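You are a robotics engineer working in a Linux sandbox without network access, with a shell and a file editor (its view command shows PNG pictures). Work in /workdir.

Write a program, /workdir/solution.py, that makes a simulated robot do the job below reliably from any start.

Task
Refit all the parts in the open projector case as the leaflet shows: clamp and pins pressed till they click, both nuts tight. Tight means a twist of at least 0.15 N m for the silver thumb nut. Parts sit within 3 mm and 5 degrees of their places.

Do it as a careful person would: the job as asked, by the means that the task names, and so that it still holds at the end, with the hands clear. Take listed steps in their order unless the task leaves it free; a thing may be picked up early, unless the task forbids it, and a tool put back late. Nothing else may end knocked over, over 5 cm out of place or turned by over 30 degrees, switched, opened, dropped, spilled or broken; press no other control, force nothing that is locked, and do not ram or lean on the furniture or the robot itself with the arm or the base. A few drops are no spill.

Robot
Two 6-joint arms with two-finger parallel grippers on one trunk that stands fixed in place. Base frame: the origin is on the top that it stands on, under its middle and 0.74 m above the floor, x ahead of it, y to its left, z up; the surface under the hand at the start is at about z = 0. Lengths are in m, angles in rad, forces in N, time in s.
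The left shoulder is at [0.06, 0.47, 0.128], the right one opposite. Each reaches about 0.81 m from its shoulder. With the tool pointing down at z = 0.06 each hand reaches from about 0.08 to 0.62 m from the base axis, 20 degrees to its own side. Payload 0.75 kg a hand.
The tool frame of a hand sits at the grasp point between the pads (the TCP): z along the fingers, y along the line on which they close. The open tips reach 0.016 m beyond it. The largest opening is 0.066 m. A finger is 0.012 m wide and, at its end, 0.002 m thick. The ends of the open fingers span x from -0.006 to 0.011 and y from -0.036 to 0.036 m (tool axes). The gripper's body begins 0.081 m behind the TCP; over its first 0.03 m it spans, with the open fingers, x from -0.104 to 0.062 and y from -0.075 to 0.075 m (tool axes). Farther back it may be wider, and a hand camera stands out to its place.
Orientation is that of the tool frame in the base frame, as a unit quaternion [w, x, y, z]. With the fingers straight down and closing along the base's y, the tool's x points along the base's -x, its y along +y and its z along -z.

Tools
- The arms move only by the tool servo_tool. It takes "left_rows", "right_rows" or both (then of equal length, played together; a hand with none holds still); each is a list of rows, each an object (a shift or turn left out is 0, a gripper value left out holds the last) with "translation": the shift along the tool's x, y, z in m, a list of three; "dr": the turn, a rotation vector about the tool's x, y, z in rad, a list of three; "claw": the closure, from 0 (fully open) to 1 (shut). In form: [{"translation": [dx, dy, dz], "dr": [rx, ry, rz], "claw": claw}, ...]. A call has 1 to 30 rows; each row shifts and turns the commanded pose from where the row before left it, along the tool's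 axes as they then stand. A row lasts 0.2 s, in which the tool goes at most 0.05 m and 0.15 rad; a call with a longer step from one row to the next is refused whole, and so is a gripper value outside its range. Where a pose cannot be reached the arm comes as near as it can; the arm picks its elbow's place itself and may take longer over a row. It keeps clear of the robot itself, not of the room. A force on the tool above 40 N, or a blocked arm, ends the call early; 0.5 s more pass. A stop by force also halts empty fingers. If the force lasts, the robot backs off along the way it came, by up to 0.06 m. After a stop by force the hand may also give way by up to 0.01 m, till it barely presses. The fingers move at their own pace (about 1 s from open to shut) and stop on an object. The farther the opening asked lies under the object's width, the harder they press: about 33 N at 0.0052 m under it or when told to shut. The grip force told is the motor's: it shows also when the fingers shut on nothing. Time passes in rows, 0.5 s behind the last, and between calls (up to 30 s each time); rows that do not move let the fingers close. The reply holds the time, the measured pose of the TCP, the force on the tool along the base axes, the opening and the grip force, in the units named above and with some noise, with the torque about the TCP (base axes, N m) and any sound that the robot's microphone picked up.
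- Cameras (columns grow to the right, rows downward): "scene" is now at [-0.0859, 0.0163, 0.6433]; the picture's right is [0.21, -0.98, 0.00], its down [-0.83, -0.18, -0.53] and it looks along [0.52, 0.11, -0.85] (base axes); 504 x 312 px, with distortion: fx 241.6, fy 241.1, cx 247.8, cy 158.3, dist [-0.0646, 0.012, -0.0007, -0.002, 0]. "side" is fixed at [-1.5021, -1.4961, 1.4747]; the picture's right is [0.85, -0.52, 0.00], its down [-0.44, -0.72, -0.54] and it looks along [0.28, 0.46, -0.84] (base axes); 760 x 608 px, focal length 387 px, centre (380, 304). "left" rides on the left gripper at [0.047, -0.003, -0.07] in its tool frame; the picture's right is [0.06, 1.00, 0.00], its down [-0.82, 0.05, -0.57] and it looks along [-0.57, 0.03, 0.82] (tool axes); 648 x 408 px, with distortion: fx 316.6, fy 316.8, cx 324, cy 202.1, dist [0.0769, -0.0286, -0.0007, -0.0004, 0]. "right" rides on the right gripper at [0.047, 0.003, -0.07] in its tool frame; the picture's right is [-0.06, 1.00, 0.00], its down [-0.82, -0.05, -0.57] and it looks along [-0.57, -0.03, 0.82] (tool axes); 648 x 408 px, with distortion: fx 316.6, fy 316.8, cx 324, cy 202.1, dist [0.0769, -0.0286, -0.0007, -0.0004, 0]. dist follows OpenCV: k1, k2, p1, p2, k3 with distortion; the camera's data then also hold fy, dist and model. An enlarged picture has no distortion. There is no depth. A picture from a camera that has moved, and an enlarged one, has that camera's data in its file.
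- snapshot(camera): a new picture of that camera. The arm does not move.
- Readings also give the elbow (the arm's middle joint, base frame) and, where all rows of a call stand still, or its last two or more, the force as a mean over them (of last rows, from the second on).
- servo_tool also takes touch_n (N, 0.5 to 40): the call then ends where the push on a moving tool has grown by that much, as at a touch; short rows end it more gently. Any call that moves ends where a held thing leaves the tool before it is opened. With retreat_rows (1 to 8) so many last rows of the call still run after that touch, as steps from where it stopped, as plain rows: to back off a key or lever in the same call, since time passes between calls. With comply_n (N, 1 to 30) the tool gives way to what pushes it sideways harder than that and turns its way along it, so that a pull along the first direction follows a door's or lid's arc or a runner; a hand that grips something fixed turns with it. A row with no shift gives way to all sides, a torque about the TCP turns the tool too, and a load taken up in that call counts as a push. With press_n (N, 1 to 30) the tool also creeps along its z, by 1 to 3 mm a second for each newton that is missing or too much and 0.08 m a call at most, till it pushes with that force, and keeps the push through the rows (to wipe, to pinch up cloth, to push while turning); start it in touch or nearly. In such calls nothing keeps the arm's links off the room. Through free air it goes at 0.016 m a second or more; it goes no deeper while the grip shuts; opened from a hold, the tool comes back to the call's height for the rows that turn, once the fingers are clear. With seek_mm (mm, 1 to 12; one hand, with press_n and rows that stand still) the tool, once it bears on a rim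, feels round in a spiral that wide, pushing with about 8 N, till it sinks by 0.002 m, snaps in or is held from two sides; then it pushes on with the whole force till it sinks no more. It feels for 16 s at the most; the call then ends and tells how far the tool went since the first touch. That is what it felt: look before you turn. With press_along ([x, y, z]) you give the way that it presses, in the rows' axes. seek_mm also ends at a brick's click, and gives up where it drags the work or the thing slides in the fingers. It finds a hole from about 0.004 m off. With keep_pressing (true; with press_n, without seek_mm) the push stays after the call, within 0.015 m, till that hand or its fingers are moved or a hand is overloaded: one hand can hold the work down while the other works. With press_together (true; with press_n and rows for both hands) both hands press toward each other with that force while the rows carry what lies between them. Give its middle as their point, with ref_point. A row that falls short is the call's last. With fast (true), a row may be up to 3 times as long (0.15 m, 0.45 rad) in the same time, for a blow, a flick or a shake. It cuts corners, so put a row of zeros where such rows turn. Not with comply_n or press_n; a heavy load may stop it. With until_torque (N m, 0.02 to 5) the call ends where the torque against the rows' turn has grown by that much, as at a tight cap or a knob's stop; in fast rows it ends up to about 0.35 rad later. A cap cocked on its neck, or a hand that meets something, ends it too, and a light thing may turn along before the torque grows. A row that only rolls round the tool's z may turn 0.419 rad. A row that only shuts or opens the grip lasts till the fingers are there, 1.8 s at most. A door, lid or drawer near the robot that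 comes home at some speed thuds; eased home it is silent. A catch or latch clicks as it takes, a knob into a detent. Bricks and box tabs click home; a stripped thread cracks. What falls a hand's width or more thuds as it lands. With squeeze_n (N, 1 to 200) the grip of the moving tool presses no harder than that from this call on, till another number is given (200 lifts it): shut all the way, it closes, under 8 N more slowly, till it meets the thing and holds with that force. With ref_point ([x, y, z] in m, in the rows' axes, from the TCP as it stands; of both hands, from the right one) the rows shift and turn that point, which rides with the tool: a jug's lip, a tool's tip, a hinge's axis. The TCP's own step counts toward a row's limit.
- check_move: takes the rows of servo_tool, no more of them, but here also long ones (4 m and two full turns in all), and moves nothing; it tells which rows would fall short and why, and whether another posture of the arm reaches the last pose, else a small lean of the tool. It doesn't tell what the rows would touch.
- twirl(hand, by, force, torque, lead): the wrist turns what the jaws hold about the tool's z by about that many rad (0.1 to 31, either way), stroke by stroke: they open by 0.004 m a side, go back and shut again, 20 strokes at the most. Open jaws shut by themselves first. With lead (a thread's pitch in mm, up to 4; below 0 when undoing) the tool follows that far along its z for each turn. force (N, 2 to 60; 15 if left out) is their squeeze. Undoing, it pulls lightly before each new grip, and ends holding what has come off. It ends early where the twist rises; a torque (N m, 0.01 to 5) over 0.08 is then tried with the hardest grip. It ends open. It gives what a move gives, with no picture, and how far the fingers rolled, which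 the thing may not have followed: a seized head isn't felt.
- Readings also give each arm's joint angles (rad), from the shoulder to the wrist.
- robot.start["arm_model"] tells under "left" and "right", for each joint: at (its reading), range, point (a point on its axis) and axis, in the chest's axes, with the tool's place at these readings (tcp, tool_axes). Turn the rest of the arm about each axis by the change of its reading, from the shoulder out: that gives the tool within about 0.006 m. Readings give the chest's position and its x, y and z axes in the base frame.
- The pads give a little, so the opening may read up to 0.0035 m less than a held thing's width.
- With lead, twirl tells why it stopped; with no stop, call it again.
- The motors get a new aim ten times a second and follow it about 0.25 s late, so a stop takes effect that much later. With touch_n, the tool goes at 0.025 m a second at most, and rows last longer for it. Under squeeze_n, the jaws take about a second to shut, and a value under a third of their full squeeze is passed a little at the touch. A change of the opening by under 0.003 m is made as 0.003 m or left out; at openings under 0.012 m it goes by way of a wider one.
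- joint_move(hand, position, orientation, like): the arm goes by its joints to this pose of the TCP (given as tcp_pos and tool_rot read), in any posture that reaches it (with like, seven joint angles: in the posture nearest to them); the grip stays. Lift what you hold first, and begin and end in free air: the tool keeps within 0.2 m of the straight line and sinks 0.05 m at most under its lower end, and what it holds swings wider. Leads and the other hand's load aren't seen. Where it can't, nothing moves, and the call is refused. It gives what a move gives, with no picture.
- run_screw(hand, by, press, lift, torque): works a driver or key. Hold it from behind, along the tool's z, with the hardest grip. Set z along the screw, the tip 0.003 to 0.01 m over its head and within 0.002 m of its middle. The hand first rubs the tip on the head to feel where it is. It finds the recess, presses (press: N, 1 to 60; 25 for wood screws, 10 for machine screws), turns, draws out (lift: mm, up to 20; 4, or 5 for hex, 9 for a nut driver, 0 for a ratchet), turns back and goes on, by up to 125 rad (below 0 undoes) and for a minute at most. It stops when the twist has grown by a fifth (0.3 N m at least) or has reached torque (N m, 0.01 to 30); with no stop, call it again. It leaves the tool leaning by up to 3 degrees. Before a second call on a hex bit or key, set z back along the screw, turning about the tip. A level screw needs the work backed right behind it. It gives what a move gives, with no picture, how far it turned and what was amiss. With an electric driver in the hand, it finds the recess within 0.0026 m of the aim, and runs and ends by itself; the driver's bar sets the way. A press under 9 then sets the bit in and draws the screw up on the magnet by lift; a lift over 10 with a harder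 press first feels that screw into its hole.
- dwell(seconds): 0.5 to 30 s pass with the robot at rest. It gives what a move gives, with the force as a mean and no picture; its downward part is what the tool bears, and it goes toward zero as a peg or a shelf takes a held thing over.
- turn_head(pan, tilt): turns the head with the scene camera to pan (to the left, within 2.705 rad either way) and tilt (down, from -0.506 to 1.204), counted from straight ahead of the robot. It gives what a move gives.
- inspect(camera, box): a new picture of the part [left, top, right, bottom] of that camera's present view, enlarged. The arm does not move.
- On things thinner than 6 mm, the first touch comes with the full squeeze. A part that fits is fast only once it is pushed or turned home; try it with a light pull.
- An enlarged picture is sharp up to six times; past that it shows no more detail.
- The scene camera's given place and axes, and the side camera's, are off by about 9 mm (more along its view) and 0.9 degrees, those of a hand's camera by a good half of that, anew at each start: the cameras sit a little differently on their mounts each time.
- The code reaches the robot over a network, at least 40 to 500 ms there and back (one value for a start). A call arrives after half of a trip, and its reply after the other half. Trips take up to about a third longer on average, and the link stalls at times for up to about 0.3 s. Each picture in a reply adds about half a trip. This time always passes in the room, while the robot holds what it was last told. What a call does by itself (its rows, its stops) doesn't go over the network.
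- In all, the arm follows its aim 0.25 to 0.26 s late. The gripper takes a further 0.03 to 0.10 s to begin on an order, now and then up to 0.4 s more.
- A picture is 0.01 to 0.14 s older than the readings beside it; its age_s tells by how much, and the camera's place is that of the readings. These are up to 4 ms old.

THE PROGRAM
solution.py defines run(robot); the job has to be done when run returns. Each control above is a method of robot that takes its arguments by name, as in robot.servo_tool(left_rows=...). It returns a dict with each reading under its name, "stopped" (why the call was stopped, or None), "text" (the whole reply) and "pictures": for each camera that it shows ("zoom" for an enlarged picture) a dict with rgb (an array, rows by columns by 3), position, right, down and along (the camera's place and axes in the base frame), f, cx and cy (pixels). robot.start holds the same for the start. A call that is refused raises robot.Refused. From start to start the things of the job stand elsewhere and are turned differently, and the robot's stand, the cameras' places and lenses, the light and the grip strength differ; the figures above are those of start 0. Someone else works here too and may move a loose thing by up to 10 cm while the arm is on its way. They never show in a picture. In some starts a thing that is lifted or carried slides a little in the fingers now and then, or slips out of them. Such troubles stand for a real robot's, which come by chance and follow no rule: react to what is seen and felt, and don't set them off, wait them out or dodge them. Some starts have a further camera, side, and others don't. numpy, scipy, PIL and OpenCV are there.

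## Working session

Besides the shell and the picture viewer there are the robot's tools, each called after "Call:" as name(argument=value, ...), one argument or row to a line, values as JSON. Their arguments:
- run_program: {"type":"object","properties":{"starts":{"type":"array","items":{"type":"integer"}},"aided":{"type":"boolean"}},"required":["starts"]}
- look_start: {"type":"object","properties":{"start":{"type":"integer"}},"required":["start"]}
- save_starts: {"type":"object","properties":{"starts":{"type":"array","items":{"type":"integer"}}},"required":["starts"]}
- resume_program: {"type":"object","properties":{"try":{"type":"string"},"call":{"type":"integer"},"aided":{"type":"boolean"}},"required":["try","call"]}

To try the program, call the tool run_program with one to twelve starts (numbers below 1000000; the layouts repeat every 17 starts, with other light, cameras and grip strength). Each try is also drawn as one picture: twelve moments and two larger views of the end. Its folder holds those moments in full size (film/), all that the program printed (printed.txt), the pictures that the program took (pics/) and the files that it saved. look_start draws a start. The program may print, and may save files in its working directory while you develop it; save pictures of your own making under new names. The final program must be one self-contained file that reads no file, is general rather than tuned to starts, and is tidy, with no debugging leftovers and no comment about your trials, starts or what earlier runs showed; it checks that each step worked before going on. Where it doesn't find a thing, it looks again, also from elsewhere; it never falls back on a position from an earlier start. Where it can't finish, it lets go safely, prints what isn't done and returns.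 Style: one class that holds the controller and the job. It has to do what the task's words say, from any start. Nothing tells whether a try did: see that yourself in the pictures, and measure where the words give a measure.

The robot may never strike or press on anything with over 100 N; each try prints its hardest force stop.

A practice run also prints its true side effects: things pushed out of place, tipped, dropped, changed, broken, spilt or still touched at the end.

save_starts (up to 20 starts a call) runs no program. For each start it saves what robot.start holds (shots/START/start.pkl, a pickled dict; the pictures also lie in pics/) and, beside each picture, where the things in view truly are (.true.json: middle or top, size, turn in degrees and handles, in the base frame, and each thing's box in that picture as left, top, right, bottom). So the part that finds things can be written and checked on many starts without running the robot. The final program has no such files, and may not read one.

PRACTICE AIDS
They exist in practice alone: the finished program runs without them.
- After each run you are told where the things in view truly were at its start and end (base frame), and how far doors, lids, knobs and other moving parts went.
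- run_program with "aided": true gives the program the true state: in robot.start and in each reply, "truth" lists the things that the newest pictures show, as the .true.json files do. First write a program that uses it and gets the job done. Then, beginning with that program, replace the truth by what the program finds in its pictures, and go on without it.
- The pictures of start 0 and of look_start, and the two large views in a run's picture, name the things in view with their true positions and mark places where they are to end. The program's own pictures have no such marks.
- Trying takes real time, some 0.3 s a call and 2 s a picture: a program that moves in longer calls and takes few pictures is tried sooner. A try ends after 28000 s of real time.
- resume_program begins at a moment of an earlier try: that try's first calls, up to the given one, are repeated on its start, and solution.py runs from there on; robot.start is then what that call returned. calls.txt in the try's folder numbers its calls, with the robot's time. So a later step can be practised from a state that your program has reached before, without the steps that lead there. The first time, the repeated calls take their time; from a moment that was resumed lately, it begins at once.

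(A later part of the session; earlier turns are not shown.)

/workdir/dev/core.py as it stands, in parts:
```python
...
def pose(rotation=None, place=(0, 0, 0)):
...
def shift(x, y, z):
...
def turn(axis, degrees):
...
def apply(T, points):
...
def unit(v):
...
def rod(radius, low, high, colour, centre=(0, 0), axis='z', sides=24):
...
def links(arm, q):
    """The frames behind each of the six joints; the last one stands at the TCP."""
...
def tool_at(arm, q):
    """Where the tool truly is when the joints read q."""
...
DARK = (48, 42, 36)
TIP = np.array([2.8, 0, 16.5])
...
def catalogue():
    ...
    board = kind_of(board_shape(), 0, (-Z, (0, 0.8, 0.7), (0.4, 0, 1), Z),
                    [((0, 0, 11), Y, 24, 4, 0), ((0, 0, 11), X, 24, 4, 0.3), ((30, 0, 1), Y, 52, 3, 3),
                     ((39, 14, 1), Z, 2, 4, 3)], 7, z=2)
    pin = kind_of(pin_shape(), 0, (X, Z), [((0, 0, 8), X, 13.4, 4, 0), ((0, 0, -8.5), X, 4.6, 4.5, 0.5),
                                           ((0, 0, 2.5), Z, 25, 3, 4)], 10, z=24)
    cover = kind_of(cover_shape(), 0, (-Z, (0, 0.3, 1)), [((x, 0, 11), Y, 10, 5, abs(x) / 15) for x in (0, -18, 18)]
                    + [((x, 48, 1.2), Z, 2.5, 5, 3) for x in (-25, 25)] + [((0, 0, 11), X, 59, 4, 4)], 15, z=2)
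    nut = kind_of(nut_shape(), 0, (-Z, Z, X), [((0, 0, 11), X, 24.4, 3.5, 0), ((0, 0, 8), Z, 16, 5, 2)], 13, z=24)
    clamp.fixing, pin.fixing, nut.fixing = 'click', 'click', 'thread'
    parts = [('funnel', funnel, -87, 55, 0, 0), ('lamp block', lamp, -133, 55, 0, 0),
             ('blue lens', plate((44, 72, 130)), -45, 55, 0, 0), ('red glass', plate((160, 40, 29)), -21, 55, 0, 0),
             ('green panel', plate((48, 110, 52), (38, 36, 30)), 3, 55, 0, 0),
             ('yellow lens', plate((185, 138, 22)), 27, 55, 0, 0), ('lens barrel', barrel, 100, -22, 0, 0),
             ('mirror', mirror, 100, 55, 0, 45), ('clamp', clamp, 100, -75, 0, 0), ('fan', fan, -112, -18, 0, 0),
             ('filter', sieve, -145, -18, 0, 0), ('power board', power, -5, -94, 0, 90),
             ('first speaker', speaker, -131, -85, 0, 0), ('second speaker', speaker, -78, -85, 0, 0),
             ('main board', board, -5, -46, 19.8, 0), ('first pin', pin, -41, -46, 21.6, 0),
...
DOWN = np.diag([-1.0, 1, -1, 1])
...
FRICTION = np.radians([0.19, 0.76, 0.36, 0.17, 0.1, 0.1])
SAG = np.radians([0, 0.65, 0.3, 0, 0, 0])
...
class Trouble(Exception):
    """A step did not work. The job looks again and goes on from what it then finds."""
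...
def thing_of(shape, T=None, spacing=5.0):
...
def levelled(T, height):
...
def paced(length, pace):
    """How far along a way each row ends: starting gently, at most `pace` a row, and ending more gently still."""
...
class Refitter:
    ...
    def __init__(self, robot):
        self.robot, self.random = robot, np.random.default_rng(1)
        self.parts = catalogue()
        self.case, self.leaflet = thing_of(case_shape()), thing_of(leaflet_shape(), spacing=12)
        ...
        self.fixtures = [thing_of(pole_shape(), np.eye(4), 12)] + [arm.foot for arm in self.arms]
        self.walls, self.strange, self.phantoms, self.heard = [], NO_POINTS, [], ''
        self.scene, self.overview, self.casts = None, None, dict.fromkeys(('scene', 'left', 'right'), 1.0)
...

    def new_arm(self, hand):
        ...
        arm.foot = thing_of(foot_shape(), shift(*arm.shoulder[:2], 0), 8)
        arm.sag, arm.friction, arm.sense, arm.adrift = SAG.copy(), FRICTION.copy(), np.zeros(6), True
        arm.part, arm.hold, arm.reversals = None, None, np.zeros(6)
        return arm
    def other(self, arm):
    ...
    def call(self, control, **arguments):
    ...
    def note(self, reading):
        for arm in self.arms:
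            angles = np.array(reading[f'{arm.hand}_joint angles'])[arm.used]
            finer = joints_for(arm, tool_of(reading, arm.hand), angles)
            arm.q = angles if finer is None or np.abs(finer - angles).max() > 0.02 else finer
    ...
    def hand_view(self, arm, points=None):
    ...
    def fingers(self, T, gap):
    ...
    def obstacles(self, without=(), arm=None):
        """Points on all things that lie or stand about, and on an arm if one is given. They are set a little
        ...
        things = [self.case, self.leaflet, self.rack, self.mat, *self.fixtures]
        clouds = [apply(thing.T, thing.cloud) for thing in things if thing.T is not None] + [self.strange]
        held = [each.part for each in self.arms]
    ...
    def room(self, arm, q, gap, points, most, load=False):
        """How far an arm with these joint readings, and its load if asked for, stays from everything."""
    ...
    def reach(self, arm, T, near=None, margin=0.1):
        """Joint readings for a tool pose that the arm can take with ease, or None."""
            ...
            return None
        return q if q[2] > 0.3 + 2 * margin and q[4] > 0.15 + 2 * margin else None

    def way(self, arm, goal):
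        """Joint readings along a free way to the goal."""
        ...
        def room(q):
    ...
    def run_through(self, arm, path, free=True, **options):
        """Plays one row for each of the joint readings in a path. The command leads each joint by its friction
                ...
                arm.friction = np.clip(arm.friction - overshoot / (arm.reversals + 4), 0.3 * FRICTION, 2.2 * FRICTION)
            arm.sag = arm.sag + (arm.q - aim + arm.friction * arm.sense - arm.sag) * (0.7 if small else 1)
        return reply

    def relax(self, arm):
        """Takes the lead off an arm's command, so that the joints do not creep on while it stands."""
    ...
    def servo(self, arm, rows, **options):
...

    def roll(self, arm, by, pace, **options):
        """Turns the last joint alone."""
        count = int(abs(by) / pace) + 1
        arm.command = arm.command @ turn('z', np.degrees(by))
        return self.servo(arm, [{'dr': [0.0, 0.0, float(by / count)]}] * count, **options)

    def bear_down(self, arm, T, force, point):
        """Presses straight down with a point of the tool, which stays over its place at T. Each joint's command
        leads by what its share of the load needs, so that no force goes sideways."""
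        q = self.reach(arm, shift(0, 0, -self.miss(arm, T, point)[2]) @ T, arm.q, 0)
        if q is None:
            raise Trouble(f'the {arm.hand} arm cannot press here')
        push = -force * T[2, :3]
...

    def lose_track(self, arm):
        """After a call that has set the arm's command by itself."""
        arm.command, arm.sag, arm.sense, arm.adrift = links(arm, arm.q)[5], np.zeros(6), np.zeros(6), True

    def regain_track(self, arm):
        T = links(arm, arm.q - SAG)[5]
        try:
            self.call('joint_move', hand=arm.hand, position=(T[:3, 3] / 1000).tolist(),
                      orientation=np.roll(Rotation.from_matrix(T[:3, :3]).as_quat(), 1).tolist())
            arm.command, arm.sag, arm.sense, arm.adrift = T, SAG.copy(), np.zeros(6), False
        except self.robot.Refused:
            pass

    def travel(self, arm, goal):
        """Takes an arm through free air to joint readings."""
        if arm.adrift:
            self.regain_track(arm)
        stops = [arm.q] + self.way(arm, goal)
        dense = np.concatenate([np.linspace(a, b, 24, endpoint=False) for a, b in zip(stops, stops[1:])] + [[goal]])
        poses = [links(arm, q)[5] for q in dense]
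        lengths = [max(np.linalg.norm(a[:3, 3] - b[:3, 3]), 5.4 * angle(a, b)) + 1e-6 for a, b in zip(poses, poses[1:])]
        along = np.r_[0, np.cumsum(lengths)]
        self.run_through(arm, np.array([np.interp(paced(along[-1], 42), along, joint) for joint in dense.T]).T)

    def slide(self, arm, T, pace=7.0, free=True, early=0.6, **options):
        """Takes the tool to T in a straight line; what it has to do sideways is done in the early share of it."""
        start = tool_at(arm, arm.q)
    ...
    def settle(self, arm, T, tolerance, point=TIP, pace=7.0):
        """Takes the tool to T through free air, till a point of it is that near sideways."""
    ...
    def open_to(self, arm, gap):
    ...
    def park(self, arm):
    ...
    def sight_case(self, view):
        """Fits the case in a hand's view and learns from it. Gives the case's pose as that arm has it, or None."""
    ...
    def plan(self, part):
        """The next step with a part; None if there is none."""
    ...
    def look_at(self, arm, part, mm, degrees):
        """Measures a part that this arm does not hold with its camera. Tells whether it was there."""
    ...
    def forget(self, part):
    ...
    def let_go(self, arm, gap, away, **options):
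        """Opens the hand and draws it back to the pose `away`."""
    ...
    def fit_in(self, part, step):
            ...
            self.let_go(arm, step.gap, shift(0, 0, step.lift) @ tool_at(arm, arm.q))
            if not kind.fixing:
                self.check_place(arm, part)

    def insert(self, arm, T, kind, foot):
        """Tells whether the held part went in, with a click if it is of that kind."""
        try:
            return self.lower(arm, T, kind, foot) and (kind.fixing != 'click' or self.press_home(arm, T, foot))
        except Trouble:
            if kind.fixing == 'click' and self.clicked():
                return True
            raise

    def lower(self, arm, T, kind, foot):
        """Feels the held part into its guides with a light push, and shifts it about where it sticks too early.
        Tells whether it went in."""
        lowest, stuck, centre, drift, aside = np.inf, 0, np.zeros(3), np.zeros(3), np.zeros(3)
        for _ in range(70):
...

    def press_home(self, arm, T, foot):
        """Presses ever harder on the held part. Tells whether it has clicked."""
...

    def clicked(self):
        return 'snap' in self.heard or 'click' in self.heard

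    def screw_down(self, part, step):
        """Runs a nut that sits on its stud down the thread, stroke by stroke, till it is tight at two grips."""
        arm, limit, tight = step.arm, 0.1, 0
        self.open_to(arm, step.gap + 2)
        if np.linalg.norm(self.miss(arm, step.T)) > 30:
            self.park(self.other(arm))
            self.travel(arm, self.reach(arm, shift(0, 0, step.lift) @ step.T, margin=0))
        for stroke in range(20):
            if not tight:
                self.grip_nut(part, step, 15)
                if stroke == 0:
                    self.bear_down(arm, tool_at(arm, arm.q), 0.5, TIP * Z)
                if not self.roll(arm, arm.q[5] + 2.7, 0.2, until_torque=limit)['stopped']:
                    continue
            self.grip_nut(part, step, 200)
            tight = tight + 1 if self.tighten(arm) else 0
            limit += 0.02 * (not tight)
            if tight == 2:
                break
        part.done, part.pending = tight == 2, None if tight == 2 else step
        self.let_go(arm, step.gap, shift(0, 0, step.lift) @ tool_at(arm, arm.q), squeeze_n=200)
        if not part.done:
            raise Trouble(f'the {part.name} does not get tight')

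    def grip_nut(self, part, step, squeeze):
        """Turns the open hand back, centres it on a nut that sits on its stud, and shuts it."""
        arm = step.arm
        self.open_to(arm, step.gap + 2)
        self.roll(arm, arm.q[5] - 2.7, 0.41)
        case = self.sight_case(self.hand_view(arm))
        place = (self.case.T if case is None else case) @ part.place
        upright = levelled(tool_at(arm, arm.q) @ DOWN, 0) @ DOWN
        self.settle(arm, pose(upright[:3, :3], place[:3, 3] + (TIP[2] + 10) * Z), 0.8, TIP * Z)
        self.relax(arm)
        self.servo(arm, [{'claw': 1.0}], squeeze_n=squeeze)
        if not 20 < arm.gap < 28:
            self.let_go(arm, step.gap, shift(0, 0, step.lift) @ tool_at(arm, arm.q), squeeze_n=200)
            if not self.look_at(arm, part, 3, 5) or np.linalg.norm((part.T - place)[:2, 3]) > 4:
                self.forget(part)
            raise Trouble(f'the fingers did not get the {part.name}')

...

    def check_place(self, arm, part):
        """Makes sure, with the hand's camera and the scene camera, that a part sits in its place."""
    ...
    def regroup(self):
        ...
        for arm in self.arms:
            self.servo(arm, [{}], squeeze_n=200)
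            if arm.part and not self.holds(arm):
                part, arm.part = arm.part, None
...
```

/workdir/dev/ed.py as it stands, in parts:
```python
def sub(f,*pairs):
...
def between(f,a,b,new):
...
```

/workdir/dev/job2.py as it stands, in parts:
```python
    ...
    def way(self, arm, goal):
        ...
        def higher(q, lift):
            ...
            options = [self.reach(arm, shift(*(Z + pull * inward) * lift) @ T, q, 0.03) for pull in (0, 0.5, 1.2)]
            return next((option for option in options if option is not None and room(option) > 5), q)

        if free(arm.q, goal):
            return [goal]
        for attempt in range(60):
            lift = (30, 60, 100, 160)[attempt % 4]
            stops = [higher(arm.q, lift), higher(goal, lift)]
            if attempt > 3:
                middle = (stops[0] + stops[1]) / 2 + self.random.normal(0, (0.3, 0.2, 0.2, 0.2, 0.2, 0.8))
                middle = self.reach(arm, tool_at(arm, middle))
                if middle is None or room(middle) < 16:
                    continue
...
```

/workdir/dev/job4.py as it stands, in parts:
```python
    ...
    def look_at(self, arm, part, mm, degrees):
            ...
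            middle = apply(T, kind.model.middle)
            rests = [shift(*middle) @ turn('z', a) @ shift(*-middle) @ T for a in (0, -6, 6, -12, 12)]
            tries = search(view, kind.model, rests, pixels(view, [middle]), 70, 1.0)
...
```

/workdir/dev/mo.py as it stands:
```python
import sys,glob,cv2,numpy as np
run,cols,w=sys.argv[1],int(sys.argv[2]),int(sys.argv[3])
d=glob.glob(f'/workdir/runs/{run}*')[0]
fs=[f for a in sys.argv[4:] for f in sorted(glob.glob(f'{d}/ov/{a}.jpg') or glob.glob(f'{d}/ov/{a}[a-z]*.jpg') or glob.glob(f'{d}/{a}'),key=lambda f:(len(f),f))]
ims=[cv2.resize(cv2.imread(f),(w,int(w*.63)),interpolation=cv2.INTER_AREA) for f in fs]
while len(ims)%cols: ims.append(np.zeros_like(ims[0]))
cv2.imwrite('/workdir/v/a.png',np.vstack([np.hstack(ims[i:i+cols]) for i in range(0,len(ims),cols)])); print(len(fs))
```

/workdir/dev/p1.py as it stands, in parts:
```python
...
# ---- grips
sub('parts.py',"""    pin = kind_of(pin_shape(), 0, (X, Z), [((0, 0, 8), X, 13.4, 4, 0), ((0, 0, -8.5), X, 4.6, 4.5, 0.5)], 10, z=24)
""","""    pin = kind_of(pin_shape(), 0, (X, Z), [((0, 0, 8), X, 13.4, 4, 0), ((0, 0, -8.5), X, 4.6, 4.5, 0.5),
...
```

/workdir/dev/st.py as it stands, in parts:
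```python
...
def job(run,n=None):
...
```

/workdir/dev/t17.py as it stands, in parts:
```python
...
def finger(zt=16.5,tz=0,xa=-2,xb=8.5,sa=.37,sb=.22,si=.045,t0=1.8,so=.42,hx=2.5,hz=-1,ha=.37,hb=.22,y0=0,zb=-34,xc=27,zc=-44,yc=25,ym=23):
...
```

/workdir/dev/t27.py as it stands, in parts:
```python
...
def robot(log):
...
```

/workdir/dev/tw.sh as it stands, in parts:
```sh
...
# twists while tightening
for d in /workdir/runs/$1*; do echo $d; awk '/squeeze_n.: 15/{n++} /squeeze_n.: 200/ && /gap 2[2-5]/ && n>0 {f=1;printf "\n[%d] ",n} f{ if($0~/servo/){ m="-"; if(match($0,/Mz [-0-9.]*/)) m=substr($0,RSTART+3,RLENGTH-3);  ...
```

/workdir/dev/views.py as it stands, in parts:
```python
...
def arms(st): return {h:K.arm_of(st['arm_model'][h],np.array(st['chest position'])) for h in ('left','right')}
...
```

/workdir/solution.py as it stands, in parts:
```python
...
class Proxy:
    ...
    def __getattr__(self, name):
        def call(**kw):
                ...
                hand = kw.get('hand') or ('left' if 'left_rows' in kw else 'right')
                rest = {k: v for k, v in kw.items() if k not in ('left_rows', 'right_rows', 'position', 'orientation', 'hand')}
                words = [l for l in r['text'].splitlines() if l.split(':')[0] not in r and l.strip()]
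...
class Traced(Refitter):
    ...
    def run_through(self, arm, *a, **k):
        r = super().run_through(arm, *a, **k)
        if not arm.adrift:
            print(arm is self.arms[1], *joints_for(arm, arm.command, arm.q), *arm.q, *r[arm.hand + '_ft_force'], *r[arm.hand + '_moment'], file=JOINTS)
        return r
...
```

View /workdir/v/a.png

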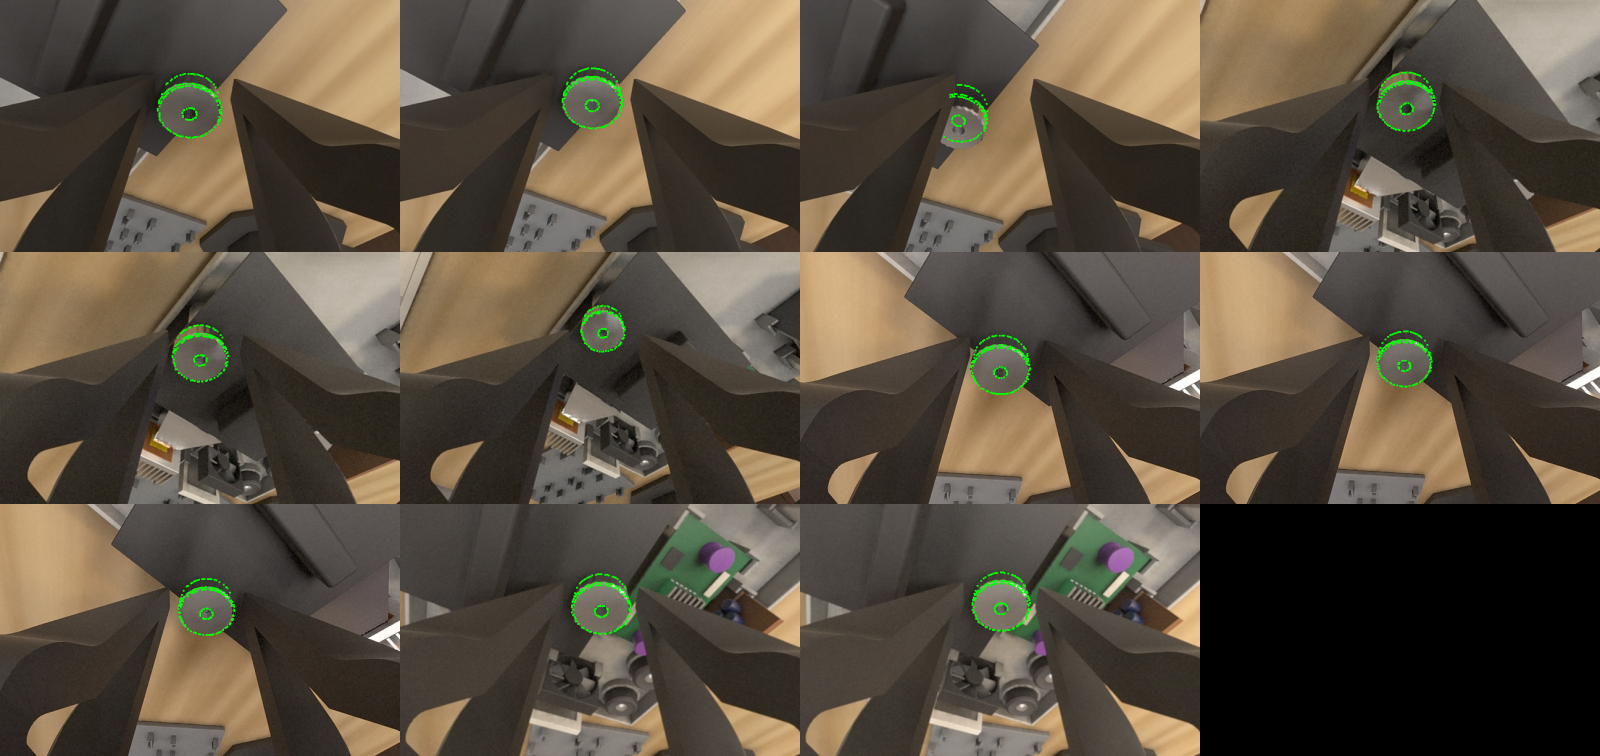

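```bash
cd /workdir/dev; cat ed.py; python - <<'E'
from ed import *
# --- C: keep-out, resync at each travel
sub('job2.py',"clouds = [apply(thing.T, thing.cloud) for thing in things if thing.T is not None] + [self.strange]",
 "clouds = [apply(thing.T, thing.cloud) for thing in things if thing.T is not None] + [self.strange, self.trunk]")
sub('job1.py',"        self.walls, self.strange,","        self.trunk = thing_of(rod(50, 0, 165, DARK, sides=12), spacing=10).cloud\n        self.walls, self.strange,")
sub('job2.py',"return q if q[2] > 0.3 + 2 * margin and q[4] > 0.15 + 2 * margin else None","return q if 0.3 + 2 * margin < q[2] < 2.85 - 2 * margin and q[4] > 0.15 + 2 * margin else None")
sub('job1.py',"arm.sag, arm.friction, arm.sense, arm.adrift = SAG.copy(), FRICTION.copy(), np.zeros(6), True","arm.sag, arm.friction, arm.sense = SAG.copy(), FRICTION.copy(), np.zeros(6)")
sub('job1.py',"""            angles = np.array(reading[f'{arm.hand}_joint angles'])[arm.used]
""","""            arm.angles = [float(value) for value in reading[f'{arm.hand}_joint angles']]
            angles = np.array(arm.angles)[arm.used]
""")
between('job2.py',"    def lose_track(self, arm):","        stops = [arm.q] + self.way(arm, goal)",'''    def lose_track(self, arm):
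        """After a call that has set the arm's command by itself."""
        arm.command, arm.sag, arm.sense = links(arm, arm.q)[5], np.zeros(6), np.zeros(6)

    def regain_track(self, arm):
        """Sets the arm's command outright, for rows only add to it, and one that falls short leaves it unknown."""
        T = links(arm, arm.q - SAG)[5]
        try:
            self.call('joint_move', hand=arm.hand, position=(T[:3, 3] / 1000).tolist(), like=arm.angles,
                      orientation=np.roll(Rotation.from_matrix(T[:3, :3]).as_quat(), 1).tolist())
            arm.command, arm.sag, arm.sense = T, SAG.copy(), np.zeros(6)
        except self.robot.Refused:
            pass

    def travel(self, arm, goal):
        """Takes an arm through free air to joint readings."""
        if goal is None:
            raise Trouble(f'the {arm.hand} arm cannot reach there')
        self.regain_track(arm)
''')
sub('job2.py',"""        self.run_through(arm, np.array([np.interp(paced(along[-1], 42), along, joint) for joint in dense.T]).T)
""","""        self.run_through(arm, np.array([np.interp(paced(along[-1], 42), along, joint) for joint in dense.T]).T)
        if np.abs(arm.q - goal).max() > 0.14:
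            raise Trouble(f'the {arm.hand} arm has fallen short')
""")
sub('job2.py',"""            arm.sag = arm.sag + (arm.q - aim + arm.friction * arm.sense - arm.sag) * (0.7 if small else 1)
""","""            arm.sag = arm.sag + (arm.q - aim + arm.friction * arm.sense - arm.sag) * (0.7 if small else 1)
            arm.sag = np.clip(arm.sag, SAG - 0.07, SAG + 0.07)
""")
sub('trace.txt',"        if not arm.adrift:\n            print(arm is","        if True:\n            print(arm is")
sub('trace.txt',"if k not in ('left_rows', 'right_rows', 'position', 'orientation', 'hand')}","if k not in ('left_rows', 'right_rows', 'position', 'orientation', 'hand', 'like')}")
# roll in chunks
between('job2.py',"    def roll(self, arm, by, pace, **options):","    def bear_down(",'''    def roll(self, arm, by, pace, **options):
        """Turns the last joint alone, to the right as seen along the fingers."""
        count = int(abs(by) / pace) + 1
        for first in range(0, count, 30):
            rows = [{'dr': [0.0, 0.0, float(by / count)]}] * min(30, count - first)
            arm.command = arm.command @ turn('z', np.degrees(by / count * len(rows)))
            reply = self.servo(arm, rows, **options)
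            if reply['stopped']:
                break
        return reply

''')
# --- A: filter
sub('parts.py',"clamp.fixing, pin.fixing, nut.fixing = 'click', 'click', 'thread'","clamp.fixing, sieve.fixing, pin.fixing, nut.fixing = 'click', 'friction', 'click', 'thread'")
sub('job4.py',"""            if not kind.fixing:
                self.check_place(arm, part)
""","""            if not kind.fixing or (kind.fixing == 'friction' and not self.push_in(arm, part)):
                self.check_place(arm, part)
""")
between('job4.py',"    def insert(self, arm, T, kind, foot):","    def lower(",'''    def insert(self, arm, T, kind, foot):
        """Tells whether the held part went in, with a click if it is of that kind."""
        try:
            if not self.lower(arm, T, kind, foot):
                return False
            if kind.fixing in ('click', 'friction'):
                self.press_home(arm, T, foot)
        except Trouble:
            if not (kind.fixing == 'click' and self.clicked()):
                raise
        return kind.fixing != 'click' or self.clicked()

''')
between('job4.py',"    def press_home(self, arm, T, foot):","    def clicked(self):",'''    def press_home(self, arm, T, point):
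        """Presses down, harder whenever the tool sinks no more, till there is a click or the push is at its limit.
        Gives how high the tool then stands above T."""
        force, height = 6, -self.miss(arm, T, point)[2]
        while force < 34 and height > -6 and not self.clicked():
            push = self.bear_down(arm, T, force, point)[f'{arm.hand}_ft_force'][2]
            before, height = height, -self.miss(arm, T, point)[2]
            force = 34 if push > 32 else force + 4 * (before - height < 0.8)
        self.bear_down(arm, T, 0, point)
        return -self.miss(arm, T, point)[2]

    def push_in(self, arm, part):
        """Pushes on the top of a part that sits tight in its guides, with the shut fingertips. Tells whether it
        then stands as low as it should."""
        case, hover = self.sight_case(self.hand_view(arm)), tool_at(arm, arm.q)
        top = apply((self.case.T if case is None else case) @ part.place, part.kind.model.corners.max(0) * Z)
        corners = self.finger.model.corners * (1, 0, 1)
        heights = apply(hover, corners)[:, 2]
        tip = corners[heights < heights.min() + 1].mean(0)
        T, self.heard = shift(*top - apply(hover, tip)) @ hover, ''
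        self.open_to(arm, 0)
        self.settle(arm, shift(0, 0, 8) @ T, 0.8, tip)
        height = self.press_home(arm, T, tip)
        self.slide(arm, hover, 10, early=1)
        self.open_to(arm, 40)
        return abs(height) < 2.5

''')
# --- B: nuts
between('job4.py',"    def screw_down(self, part, step):","    def check_place(",'''    def screw_down(self, part, step):
        """Runs a nut that sits on its stud down the thread, stroke by stroke, and tightens it. If it seems tight
        sooner than its thread lets expect, it has to be so at a second grip."""
        arm, limit, tight = step.arm, 0.1, 0
        self.open_to(arm, step.gap + 2)
        if np.linalg.norm(self.miss(arm, step.T)) > 30:
            self.park(self.other(arm))
            self.travel(arm, self.reach(arm, shift(0, 0, step.lift) @ step.T, margin=0))
        for stroke in range(20):
            if not tight:
                self.grip_nut(part, step)
                if stroke == 0:
                    self.bear_down(arm, tool_at(arm, arm.q), 0.5, TIP * Z)
                by = 2.7 - arm.q[5] * arm.signs[5]
                if not self.roll(arm, by, 0.2 if stroke < 6 else 0.1, until_torque=limit)['stopped']:
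                    continue
            self.grip_nut(part, step)
            tight = tight + 1 + (stroke > 5) if self.tighten(arm) else 0
            limit += 0.02 * (not tight)
            if tight > 1:
                break
        part.done, part.pending = tight > 1, None if tight > 1 else step
        self.let_go(arm, step.gap, shift(0, 0, step.lift) @ tool_at(arm, arm.q))
        if not part.done:
            raise Trouble(f'the {part.name} does not get tight')

    def grip_nut(self, part, step):
        """Turns the open hand back, centres it on a nut that sits on its stud, and shuts it."""
        arm, place = step.arm, self.case.T @ part.place

        def centred():
            upright = levelled(tool_at(arm, arm.q) @ DOWN, 0) @ DOWN
            return pose(upright[:3, :3], np.r_[part.T[:2, 3], place[2, 3] + TIP[2] + 10])

        def on_stud():
            part.T = shift(*part.T[:2, 3], place[2, 3] + 3)
            return self.look_at(arm, part, 3, 1.5) and np.linalg.norm((part.T - place)[:2, 3]) < 10

        self.open_to(arm, step.gap + 2)
        miss = self.miss(arm, centred(), TIP * Z)
        if np.hypot(*miss[:2]) > 3.5 and miss[2] > -12:
            self.settle(arm, centred(), 2, TIP * Z)
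        self.roll(arm, -2.7 - arm.q[5] * arm.signs[5], 0.41)
        if not on_stud():
            part.T = place
        self.settle(arm, centred(), 0.8, TIP * Z)
        self.relax(arm)
        self.servo(arm, [{'claw': 1.0}])
        if not 20 < arm.gap < 28:
            self.let_go(arm, step.gap + 10, shift(0, 0, step.lift) @ tool_at(arm, arm.q))
            if not on_stud():
                self.forget(part)
            raise Trouble(f'the fingers did not get the {part.name}')

    def tighten(self, arm):
        """Turns a nut on slowly while it stays between the pads. Tells whether the twist rose well over the need."""
        start, gap, twists, most = tool_at(arm, arm.q), arm.gap, [0.0] * 2, 0.0
        while len(twists) < 32 and most < 0.25 and arm.gap > gap - 0.8 \\
                and np.linalg.norm(self.miss(arm, start, TIP * Z)) < 2.5:
            twists.append(self.roll(arm, 0.022, 0.03)[f'{arm.hand}_moment'] @ -tool_at(arm, arm.q)[:3, 2])
            most = max(most, np.mean(twists[-3:]))
        return most > 0.2

''')
sub('job4.py',"            self.servo(arm, [{}], squeeze_n=200)\n","            self.servo(arm, [{}])\n")
E
python make.py; grep -n "adrift\|squeeze" core.py trace.txt; cat tw.sh; ./tw.sh 023 | cut -c1-200 | head -30
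```

```text
def sub(f,*pairs):
    s=open('/workdir/dev/'+f).read()
    for a,b in zip(pairs[::2],pairs[1::2]):
        assert s.count(a)==1,(f,s.count(a),a[:60]); s=s.replace(a,b)
    open('/workdir/dev/'+f,'w').write(s)
def between(f,a,b,new):
    s=open('/workdir/dev/'+f).read(); i=s.index(a); j=s.index(b,i+1) if b else len(s); open('/workdir/dev/'+f,'w').write(s[:i]+new+s[j:])
2407 lines
trace.txt:58:ARM = 'command errors covariance sightings sag sense adrift hold q gap width grip'.split()
#!/bin/bash
# twists while tightening
for d in /workdir/runs/$1*; do echo $d; awk '/squeeze_n.: 15/{n++} /squeeze_n.: 200/ && /gap 2[2-5]/ && n>0 {f=1;printf "\n[%d] ",n} f{ if($0~/servo/){ m="-"; if(match($0,/Mz [-0-9.]*/)) m=substr($0,RSTART+3,RLENGTH-3); match($0,/gap [0-9.]*/); g=substr($0,RSTART+4,RLENGTH-4)+0; if(g>28||g<15) f=0; else {printf "%s ", m; lg=g}; if(!f) printf "gap %s",lg}}' $d/trace.txt; echo; done
/workdir/runs/023_start1

[8] - - - 0.12 0.15 0.25 0.14 0.16 0.21 0.25 0.22 0.26 0.23 0.26 0.24 0.33 0.28 gap 23.4
[8] - 0.13 0.25 0.24 0.24 0.17 0.13 0.14 0.13 0.11 0.13 - - - 0.16 0.11 0.15 0.29 0.27 0.31 0.32 gap 23.4
[16] - 0.11 0.16 0.15 0.23 0.14 0.21 0.20 0.19 0.22 0.23 0.21 0.27 0.19 0.21 0.11 - - - - gap 22.1
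[18] - 0.18 0.15 0.15 - - 0.11 0.15 0.13 0.19 0.16 0.22 0.25 0.26 0.25 0.27 0.25 0.30 0.28 gap 23.4
[18] - 0.14 0.18 0.19 0.14 0.10 - - - - 0.10 0.14 0.17 0.19 0.26 0.28 0.29 0.31 gap 23.4
/workdir/runs/023_start2

[8] - 0.14 0.11 0.17 - - 0.12 0.21 0.25 0.26 0.27 0.24 0.28 0.27 0.25 0.23 0.33 0.25 gap 23.2
[8] - 0.13 0.21 0.21 0.21 0.23 0.13 0.17 0.16 0.11 0.11 0.09 - 0.15 0.17 0.17 0.21 0.24 0.27 0.26 0.29 0.28 0.30 0.24 0.32 0.34 gap 23.3
/workdir/runs/023_start3

[8] - 0.14 0.24 0.22 0.25 0.23 0.21 0.28 0.24 0.28 0.25 0.27 0.29 0.25 0.26 0.29 0.23 0.22 0.19 0.18 0.16 0.14 0.15 0.10 0.12 - - 0.14 0.12 0.11 0.22 0.28 0.28 0.27 0.35 gap 23.2
[8] - - - 0.11 - 0.14 0.17 0.15 0.24 0.31 0.30 gap 23.2
/workdir/runs/023_start4

[8] - 0.11 0.28 0.28 0.26 0.27 0.24 0.26 0.25 0.25 0.19 0.20 0.17 0.21 0.18 0.12 0.11 0.09 0.15 0.10 0.21 0.26 0.31 0.35 gap 23.2
[8] - 0.15 0.26 0.32 0.32 gap 23.5
[16] - 0.13 0.19 0.26 0.25 0.25 0.26 0.32 0.30 gap 23.5
[16] - 0.18 0.24 0.25 0.29 0.30 gap 23.2
/workdir/runs/023_start5

[8] - 0.16 0.13 0.14 - 0.10 0.12 0.12 0.15 0.14 0.19 0.19 0.21 0.16 0.17 0.23 0.27 0.19 0.25 0.24 0.25 0.25 0.26 0.22 0.29 0.26 0.30 0.33 gap 23.4
[8] - 0.13 0.27 0.27 0.26 0.31 0.23 0.30 0.29 gap 23.4
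[16] - 0.13 0.27 0.22 0.28 0.24 0.26 0.27 0.29 0.30 gap 23.5
[16] - - 0.13 0.17 0.20 0.22 0.25 0.29 0.33 gap 23.4
/workdir/runs/023_start7
```

```bash
cd /workdir/dev; python - <<'E'
from ed import *
sub('job4.py',"""            tight = tight + 1 + (stroke > 5) if self.tighten(arm) else 0
""","""            twist = self.tighten(arm)
            tight = tight + 1 + (stroke > 5 and twist > 0.25) if twist > 0.2 else 0
""","""Turns a nut on slowly while it stays between the pads. Tells whether the twist rose well over the need.""","""Turns a nut on slowly while it stays between the pads. Gives the twist that it has borne.""","        return most > 0.2\n","        return most\n",
"""and tightens it. If it seems tight
        sooner than its thread lets expect, it has to be so at a second grip.""","""and tightens it well over
        the need. If that is in doubt, or comes sooner than the thread lets expect, a second grip has to show it too.""")
E
for r in 2 3; do grep "PLAN power\|look power\|TROUBLE\|LOOK\|PLACED power" /workdir/runs/023_start$r/trace.txt | awk '/PLAN power/{f=1} f{print} /PLACED power/{exit}' | cut -c1-120; echo; done
```

```text
1206 1493 PLAN power board None 11s
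1206 1493 TROUBLE there is no way to bring the power board to its place
1208 1505 LOOK ROUND, missing ['power board']
1233 1563 LOOKED ROUND, missing []
1234 1563 PLAN power board ('pick_up', 'right', 'cost 3.2', 'tilt 29', 'gap', 66.0) 5s
1237 1575 look power board False 0.23 [0. 0. 0.] [0. 0. 0.]
1237 1575 TROUBLE the power board is not where it was
1239 1577 LOOK ROUND, missing ['power board']
1262 1624 LOOKED ROUND, missing []
1263 1624 PLAN power board ('pick_up', 'left', 'cost 2.4', 'tilt 12', 'gap', 66.0) 25s
1266 1652 look power board True 0.88 [ 0.9  0.6 -0.3] [ 0.3 -0.3  0.2]
1268 1654 look power board True 0.85 [ 0.3  0.3 -0. ] [ 0.1 -0.5 -0.1]
1277 1663 PLAN power board ('put_down', 'left', 'cost 5.5', 'tilt 19', 'gap', 59.0) 2s
1277 1663 TROUBLE the left arm finds no free way
1281 1671 PLAN power board ('put_down', 'left', 'cost 5.5', 'tilt 19', 'gap', 59.0) 3s
1281 1671 TROUBLE the left arm finds no free way
1285 1680 PLAN power board ('put_down', 'left', 'cost 5.5', 'tilt 19', 'gap', 59.0) 3s
1285 1680 TROUBLE the left arm finds no free way
1289 1688 PLAN power board ('put_down', 'left', 'cost 5.5', 'tilt 19', 'gap', 59.0) 2s
1300 1709 look power board True 0.50 [-0.9 -0.3  1.9] [ 7.2 -1.6  3.9]
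1301 1709 PLAN power board ('pick_up', 'right', 'cost 3.0', 'tilt 18', 'gap', 66.0) 13s
1304 1733 look power board True 0.77 [ 5.7 -2.2  3. ] [ -3.5 -18.1 -14.7]
1306 1736 look power board True 0.76 [ 0.  -0.1 -0.6] [-0.1 -0.1 -0.1]
1316 1745 PLAN power board ('hand_over', 'left', 'cost 3.2', 'tilt 45', 'gap', 15.0) 3s
1322 1761 look power board True 0.43 [ 1.   0.5 -1.9] [ 0.6 -0.  -0.1]
1325 1764 look power board True 0.60 [ 0.3  0.1 -1.3] [-0.6 -0.3 -0.2]
1338 1780 PLAN power board ('fit_in', 'left', 'cost 1.1', 'tilt 0', 'gap', 13.0) 0s
1363 1806 PLACED power board True [0.69, 0.23, 0.46]

602 956 PLAN power board ('pick_up', 'left', 'cost 8.6', 'tilt 13', 'gap', 66.0) 60s
605 995 look power board True 0.70 [-3.8 -1.   1.6] [-2.2  6.  -0.9]
607 998 look power board True 0.60 [ 2.4  0.  -0.8] [ 0.1 -3.4  0.8]
615 1007 PLAN power board ('put_down', 'left', 'cost 2.6', 'tilt 19', 'gap', 65.0) 2s
623 1023 look power board False 0.27 [0. 0. 0.] [0. 0. 0.]
623 1023 LOOK ROUND, missing ['power board']
641 1028 LOOKED ROUND, missing []
642 1028 PLAN power board ('pick_up', 'left', 'cost 8.0', 'tilt 13', 'gap', 66.0) 85s
644 1078 look power board True 0.74 [-1.7 -0.1  0.9] [-0.6  2.7  0.3]
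647 1082 look power board True 0.72 [-0.2  0.1  0. ] [-0.   0.1 -0.2]
656 1092 PLAN power board ('put_down', 'left', 'cost 2.9', 'tilt 20', 'gap', 65.0) 15s
666 1125 look power board False 0.33 [0. 0. 0.] [0. 0. 0.]
666 1125 LOOK ROUND, missing ['power board']
684 1131 LOOKED ROUND, missing []
685 1131 PLAN power board ('pick_up', 'right', 'cost 1.7', 'tilt 9', 'gap', 66.0) 6s
688 1159 look power board True 0.80 [ 0.5 -0.1 -0.6] [0.3 0.4 1.5]
690 1162 look power board True 0.73 [0.4 0.2 0.2] [-0. -0. -0.]
698 1171 PLAN power board ('hand_over', 'left', 'cost 4.3', 'tilt 49', 'gap', 15.0) 3s
704 1186 look power board True 0.48 [ 0.3  2.4 -0.8] [ 0.3 -0.4 -0.6]
707 1190 look power board True 0.52 [0.5 0.8 0. ] [ 0.3 -0.4 -0.4]
718 1208 PLAN power board ('fit_in', 'left', 'cost 1.6', 'tilt 23', 'gap', 13.0) 0s
741 1239 PLACED power board True [0.61, 0.11, 0.22]
```

```bash
cd /workdir/dev; export OMP_NUM_THREADS=1 OPENBLAS_NUM_THREADS=1; python mo.py 023_start3 3 520 '60[57]look' '623look' '644look' '666look' '688look' 2>&1 | tail -2; cat > t54.py <<'E'
from st import *
J=job('023_start2',1277); arm=J.arms[0]; part=arm.part
step=J.plan(part); print(step.P[:3,3], step.lift, arm.q, tool_at(arm,arm.q)[:3,3])
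goal=J.reach(arm,shift(0,0,step.lift)@step.T,margin=0); pts=J.obstacles(arm=J.arms[1])
print(goal,[J.room(arm,q,arm.gap,pts,30,load=l) for q in (arm.q,goal) for l in (False,True)])
for s in np.linspace(0,1,11): q=arm.q+(goal-arm.q)*s; print('%.1f'%s,tool_at(arm,q)[:3,3],'%.1f'%J.room(arm,q,arm.gap,pts,30,load=True))
for lift in (30,60,100,160):
    T=tool_at(arm,arm.q); inward = unit((arm.shoulder - T[:3, 3]) * (1, 1, 0))
    print(lift,[None if q is None else round(J.room(arm,q,arm.gap,pts,30,load=True),1) for pull in (0,.5,1.2) for q in [J.reach(arm,shift(*(Z+pull*inward)*lift)@T,arm.q,0.03)]])
try: print(J.way(arm,goal))
except Trouble as e: print(e)
E
python t54.py
```

```text
6
[151.3 -57.3   3.8] 55.0 [-1.3 -0.8  2.7  0.   1.   0. ] [110.4 633.2  97.6]
[1.3 0.8 0.9 0.3 1.7 2.4] [np.float64(9.97683197258948), np.float64(9.97683197258948), np.float64(29.408644805874403), np.float64(29.408644805874403)]
0.0 [110.4 633.2  97.6] 10.0
0.1 [172.2 645.2 124.8] -10.3
0.2 [243.7 635.8 145.9] -9.7
0.3 [316.9 600.  160.5] 18.2
0.4 [381.6 536.3 168.4] 30.0
0.5 [426.8 447.1 169.5] 30.0
0.6 [442.6 339.6 164. ] 30.0
0.7 [422.2 224.7 152. ] 30.0
0.8 [363.1 115.5 134.1] 30.0
0.9 [268.   26.1 111.1] 30.0
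1.0 [144.7 -31.1  83.5] 29.4
30 [np.float64(10.0), np.float64(24.3), np.float64(21.5)]
60 [np.float64(10.0), 30, 30]
100 [np.float64(10.0), 30, np.float64(16.3)]
160 [np.float64(10.0), 30, None]
the left arm finds no free way
```

View /workdir/v/a.png

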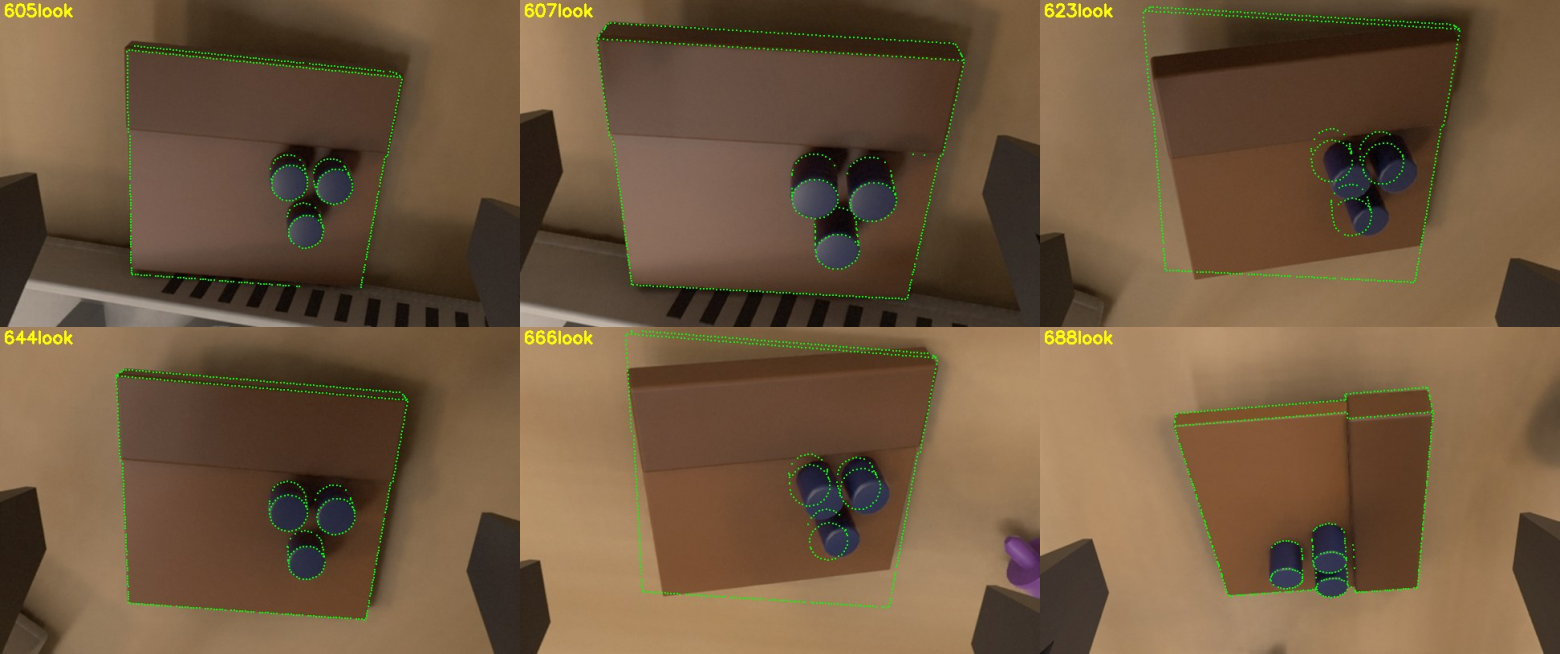

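```bash
cd /workdir/dev; export OMP_NUM_THREADS=1 OPENBLAS_NUM_THREADS=1; python - <<'E'
from ed import *
sub('job2.py',"""            return next((option for option in options if option is not None and room(option) > 5), q)
""","""            return max([option for option in options if option is not None] + [q], key=room)
""","""        for attempt in range(60):
            lift = (30, 60, 100, 160)[attempt % 4]
            stops = [higher(arm.q, lift), higher(goal, lift)]
            if attempt > 3:
                middle = (stops[0] + stops[1]) / 2 + self.random.normal(0, (0.3, 0.2, 0.2, 0.2, 0.2, 0.8))
                middle = self.reach(arm, tool_at(arm, middle))
""","""        ends = [(higher(arm.q, lift), higher(goal, lift)) for lift in (30, 60, 100, 160)]
        for attempt in range(200):
            stops = list(ends[attempt % 4])
            if attempt > 3:
                middle = stops[0] + (stops[1] - stops[0]) * self.random.uniform(0.1, 0.9)
                middle = self.reach(arm, tool_at(arm, middle + self.random.normal(0, (0.3, 0.3, 0.3, 0.2, 0.3, 0.8))))
""")
sub('job4.py',"for a in (0, -6, 6, -12, 12)]","for a in range(-24, 25, 6)]")
E
python make.py; time python t54.py | tail -1
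```

```text
2408 lines
[array([-1.4, -1. ,  2.4,  0. ,  1.5, -0. ]), array([1.3, 0.9, 0.4, 0.3, 2.1, 2.5]), array([1.3, 0.8, 0.9, 0.3, 1.7, 2.4])]
real	0m19.339s
user	0m18.491s
sys	0m0.098s
```

```bash
cd /workdir/dev; python make.py e1; cat sum.sh
```

```text
2408 lines
#!/bin/bash
# short account of a run: one line a part
for d in /workdir/runs/$1*; do echo "== $(basename $d)"; python - $d/trace.txt <<'PY'
import sys,re
line=''; odd=False
for l in open(sys.argv[1]):
    w=l.split()
    if len(w)<3: continue
    if w[2]=='PLAN':
        m=re.search(r"\('(\w+)', '(\w)",l); line+=' %s:%s'%(w[0],dict(pick_up='p',put_down='d',hand_over='h',fit_in='f',push_in='u').get(m[1],m[1])+m[2].upper() if m else 'NONE')
    elif w[2]=='PLACED':
        m=re.search(r'PLACED (.*) (True|False) \[(.*)\]',l); sc,off,tilt=map(float,m[3].split(',')); ok=m[2]=='True'
        if odd or not ok or off>1.2 or tilt>2.5 or sc<.45 or len(sys.argv)>2: print(line,'->',m[1],'' if ok else 'NOT IN',m[3])
        line=''; odd=False
    elif w[2] in('TROUBLE','LOOK','LOOKED','CASE','REFUSED','NOTE') or 'Error' in l or 'Trouble:' in l: line+=' ['+' '.join(w[:1]+w[2:])[:110]+']'; odd=True
print(line,'| end',l.split()[:2])
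PY
done
```

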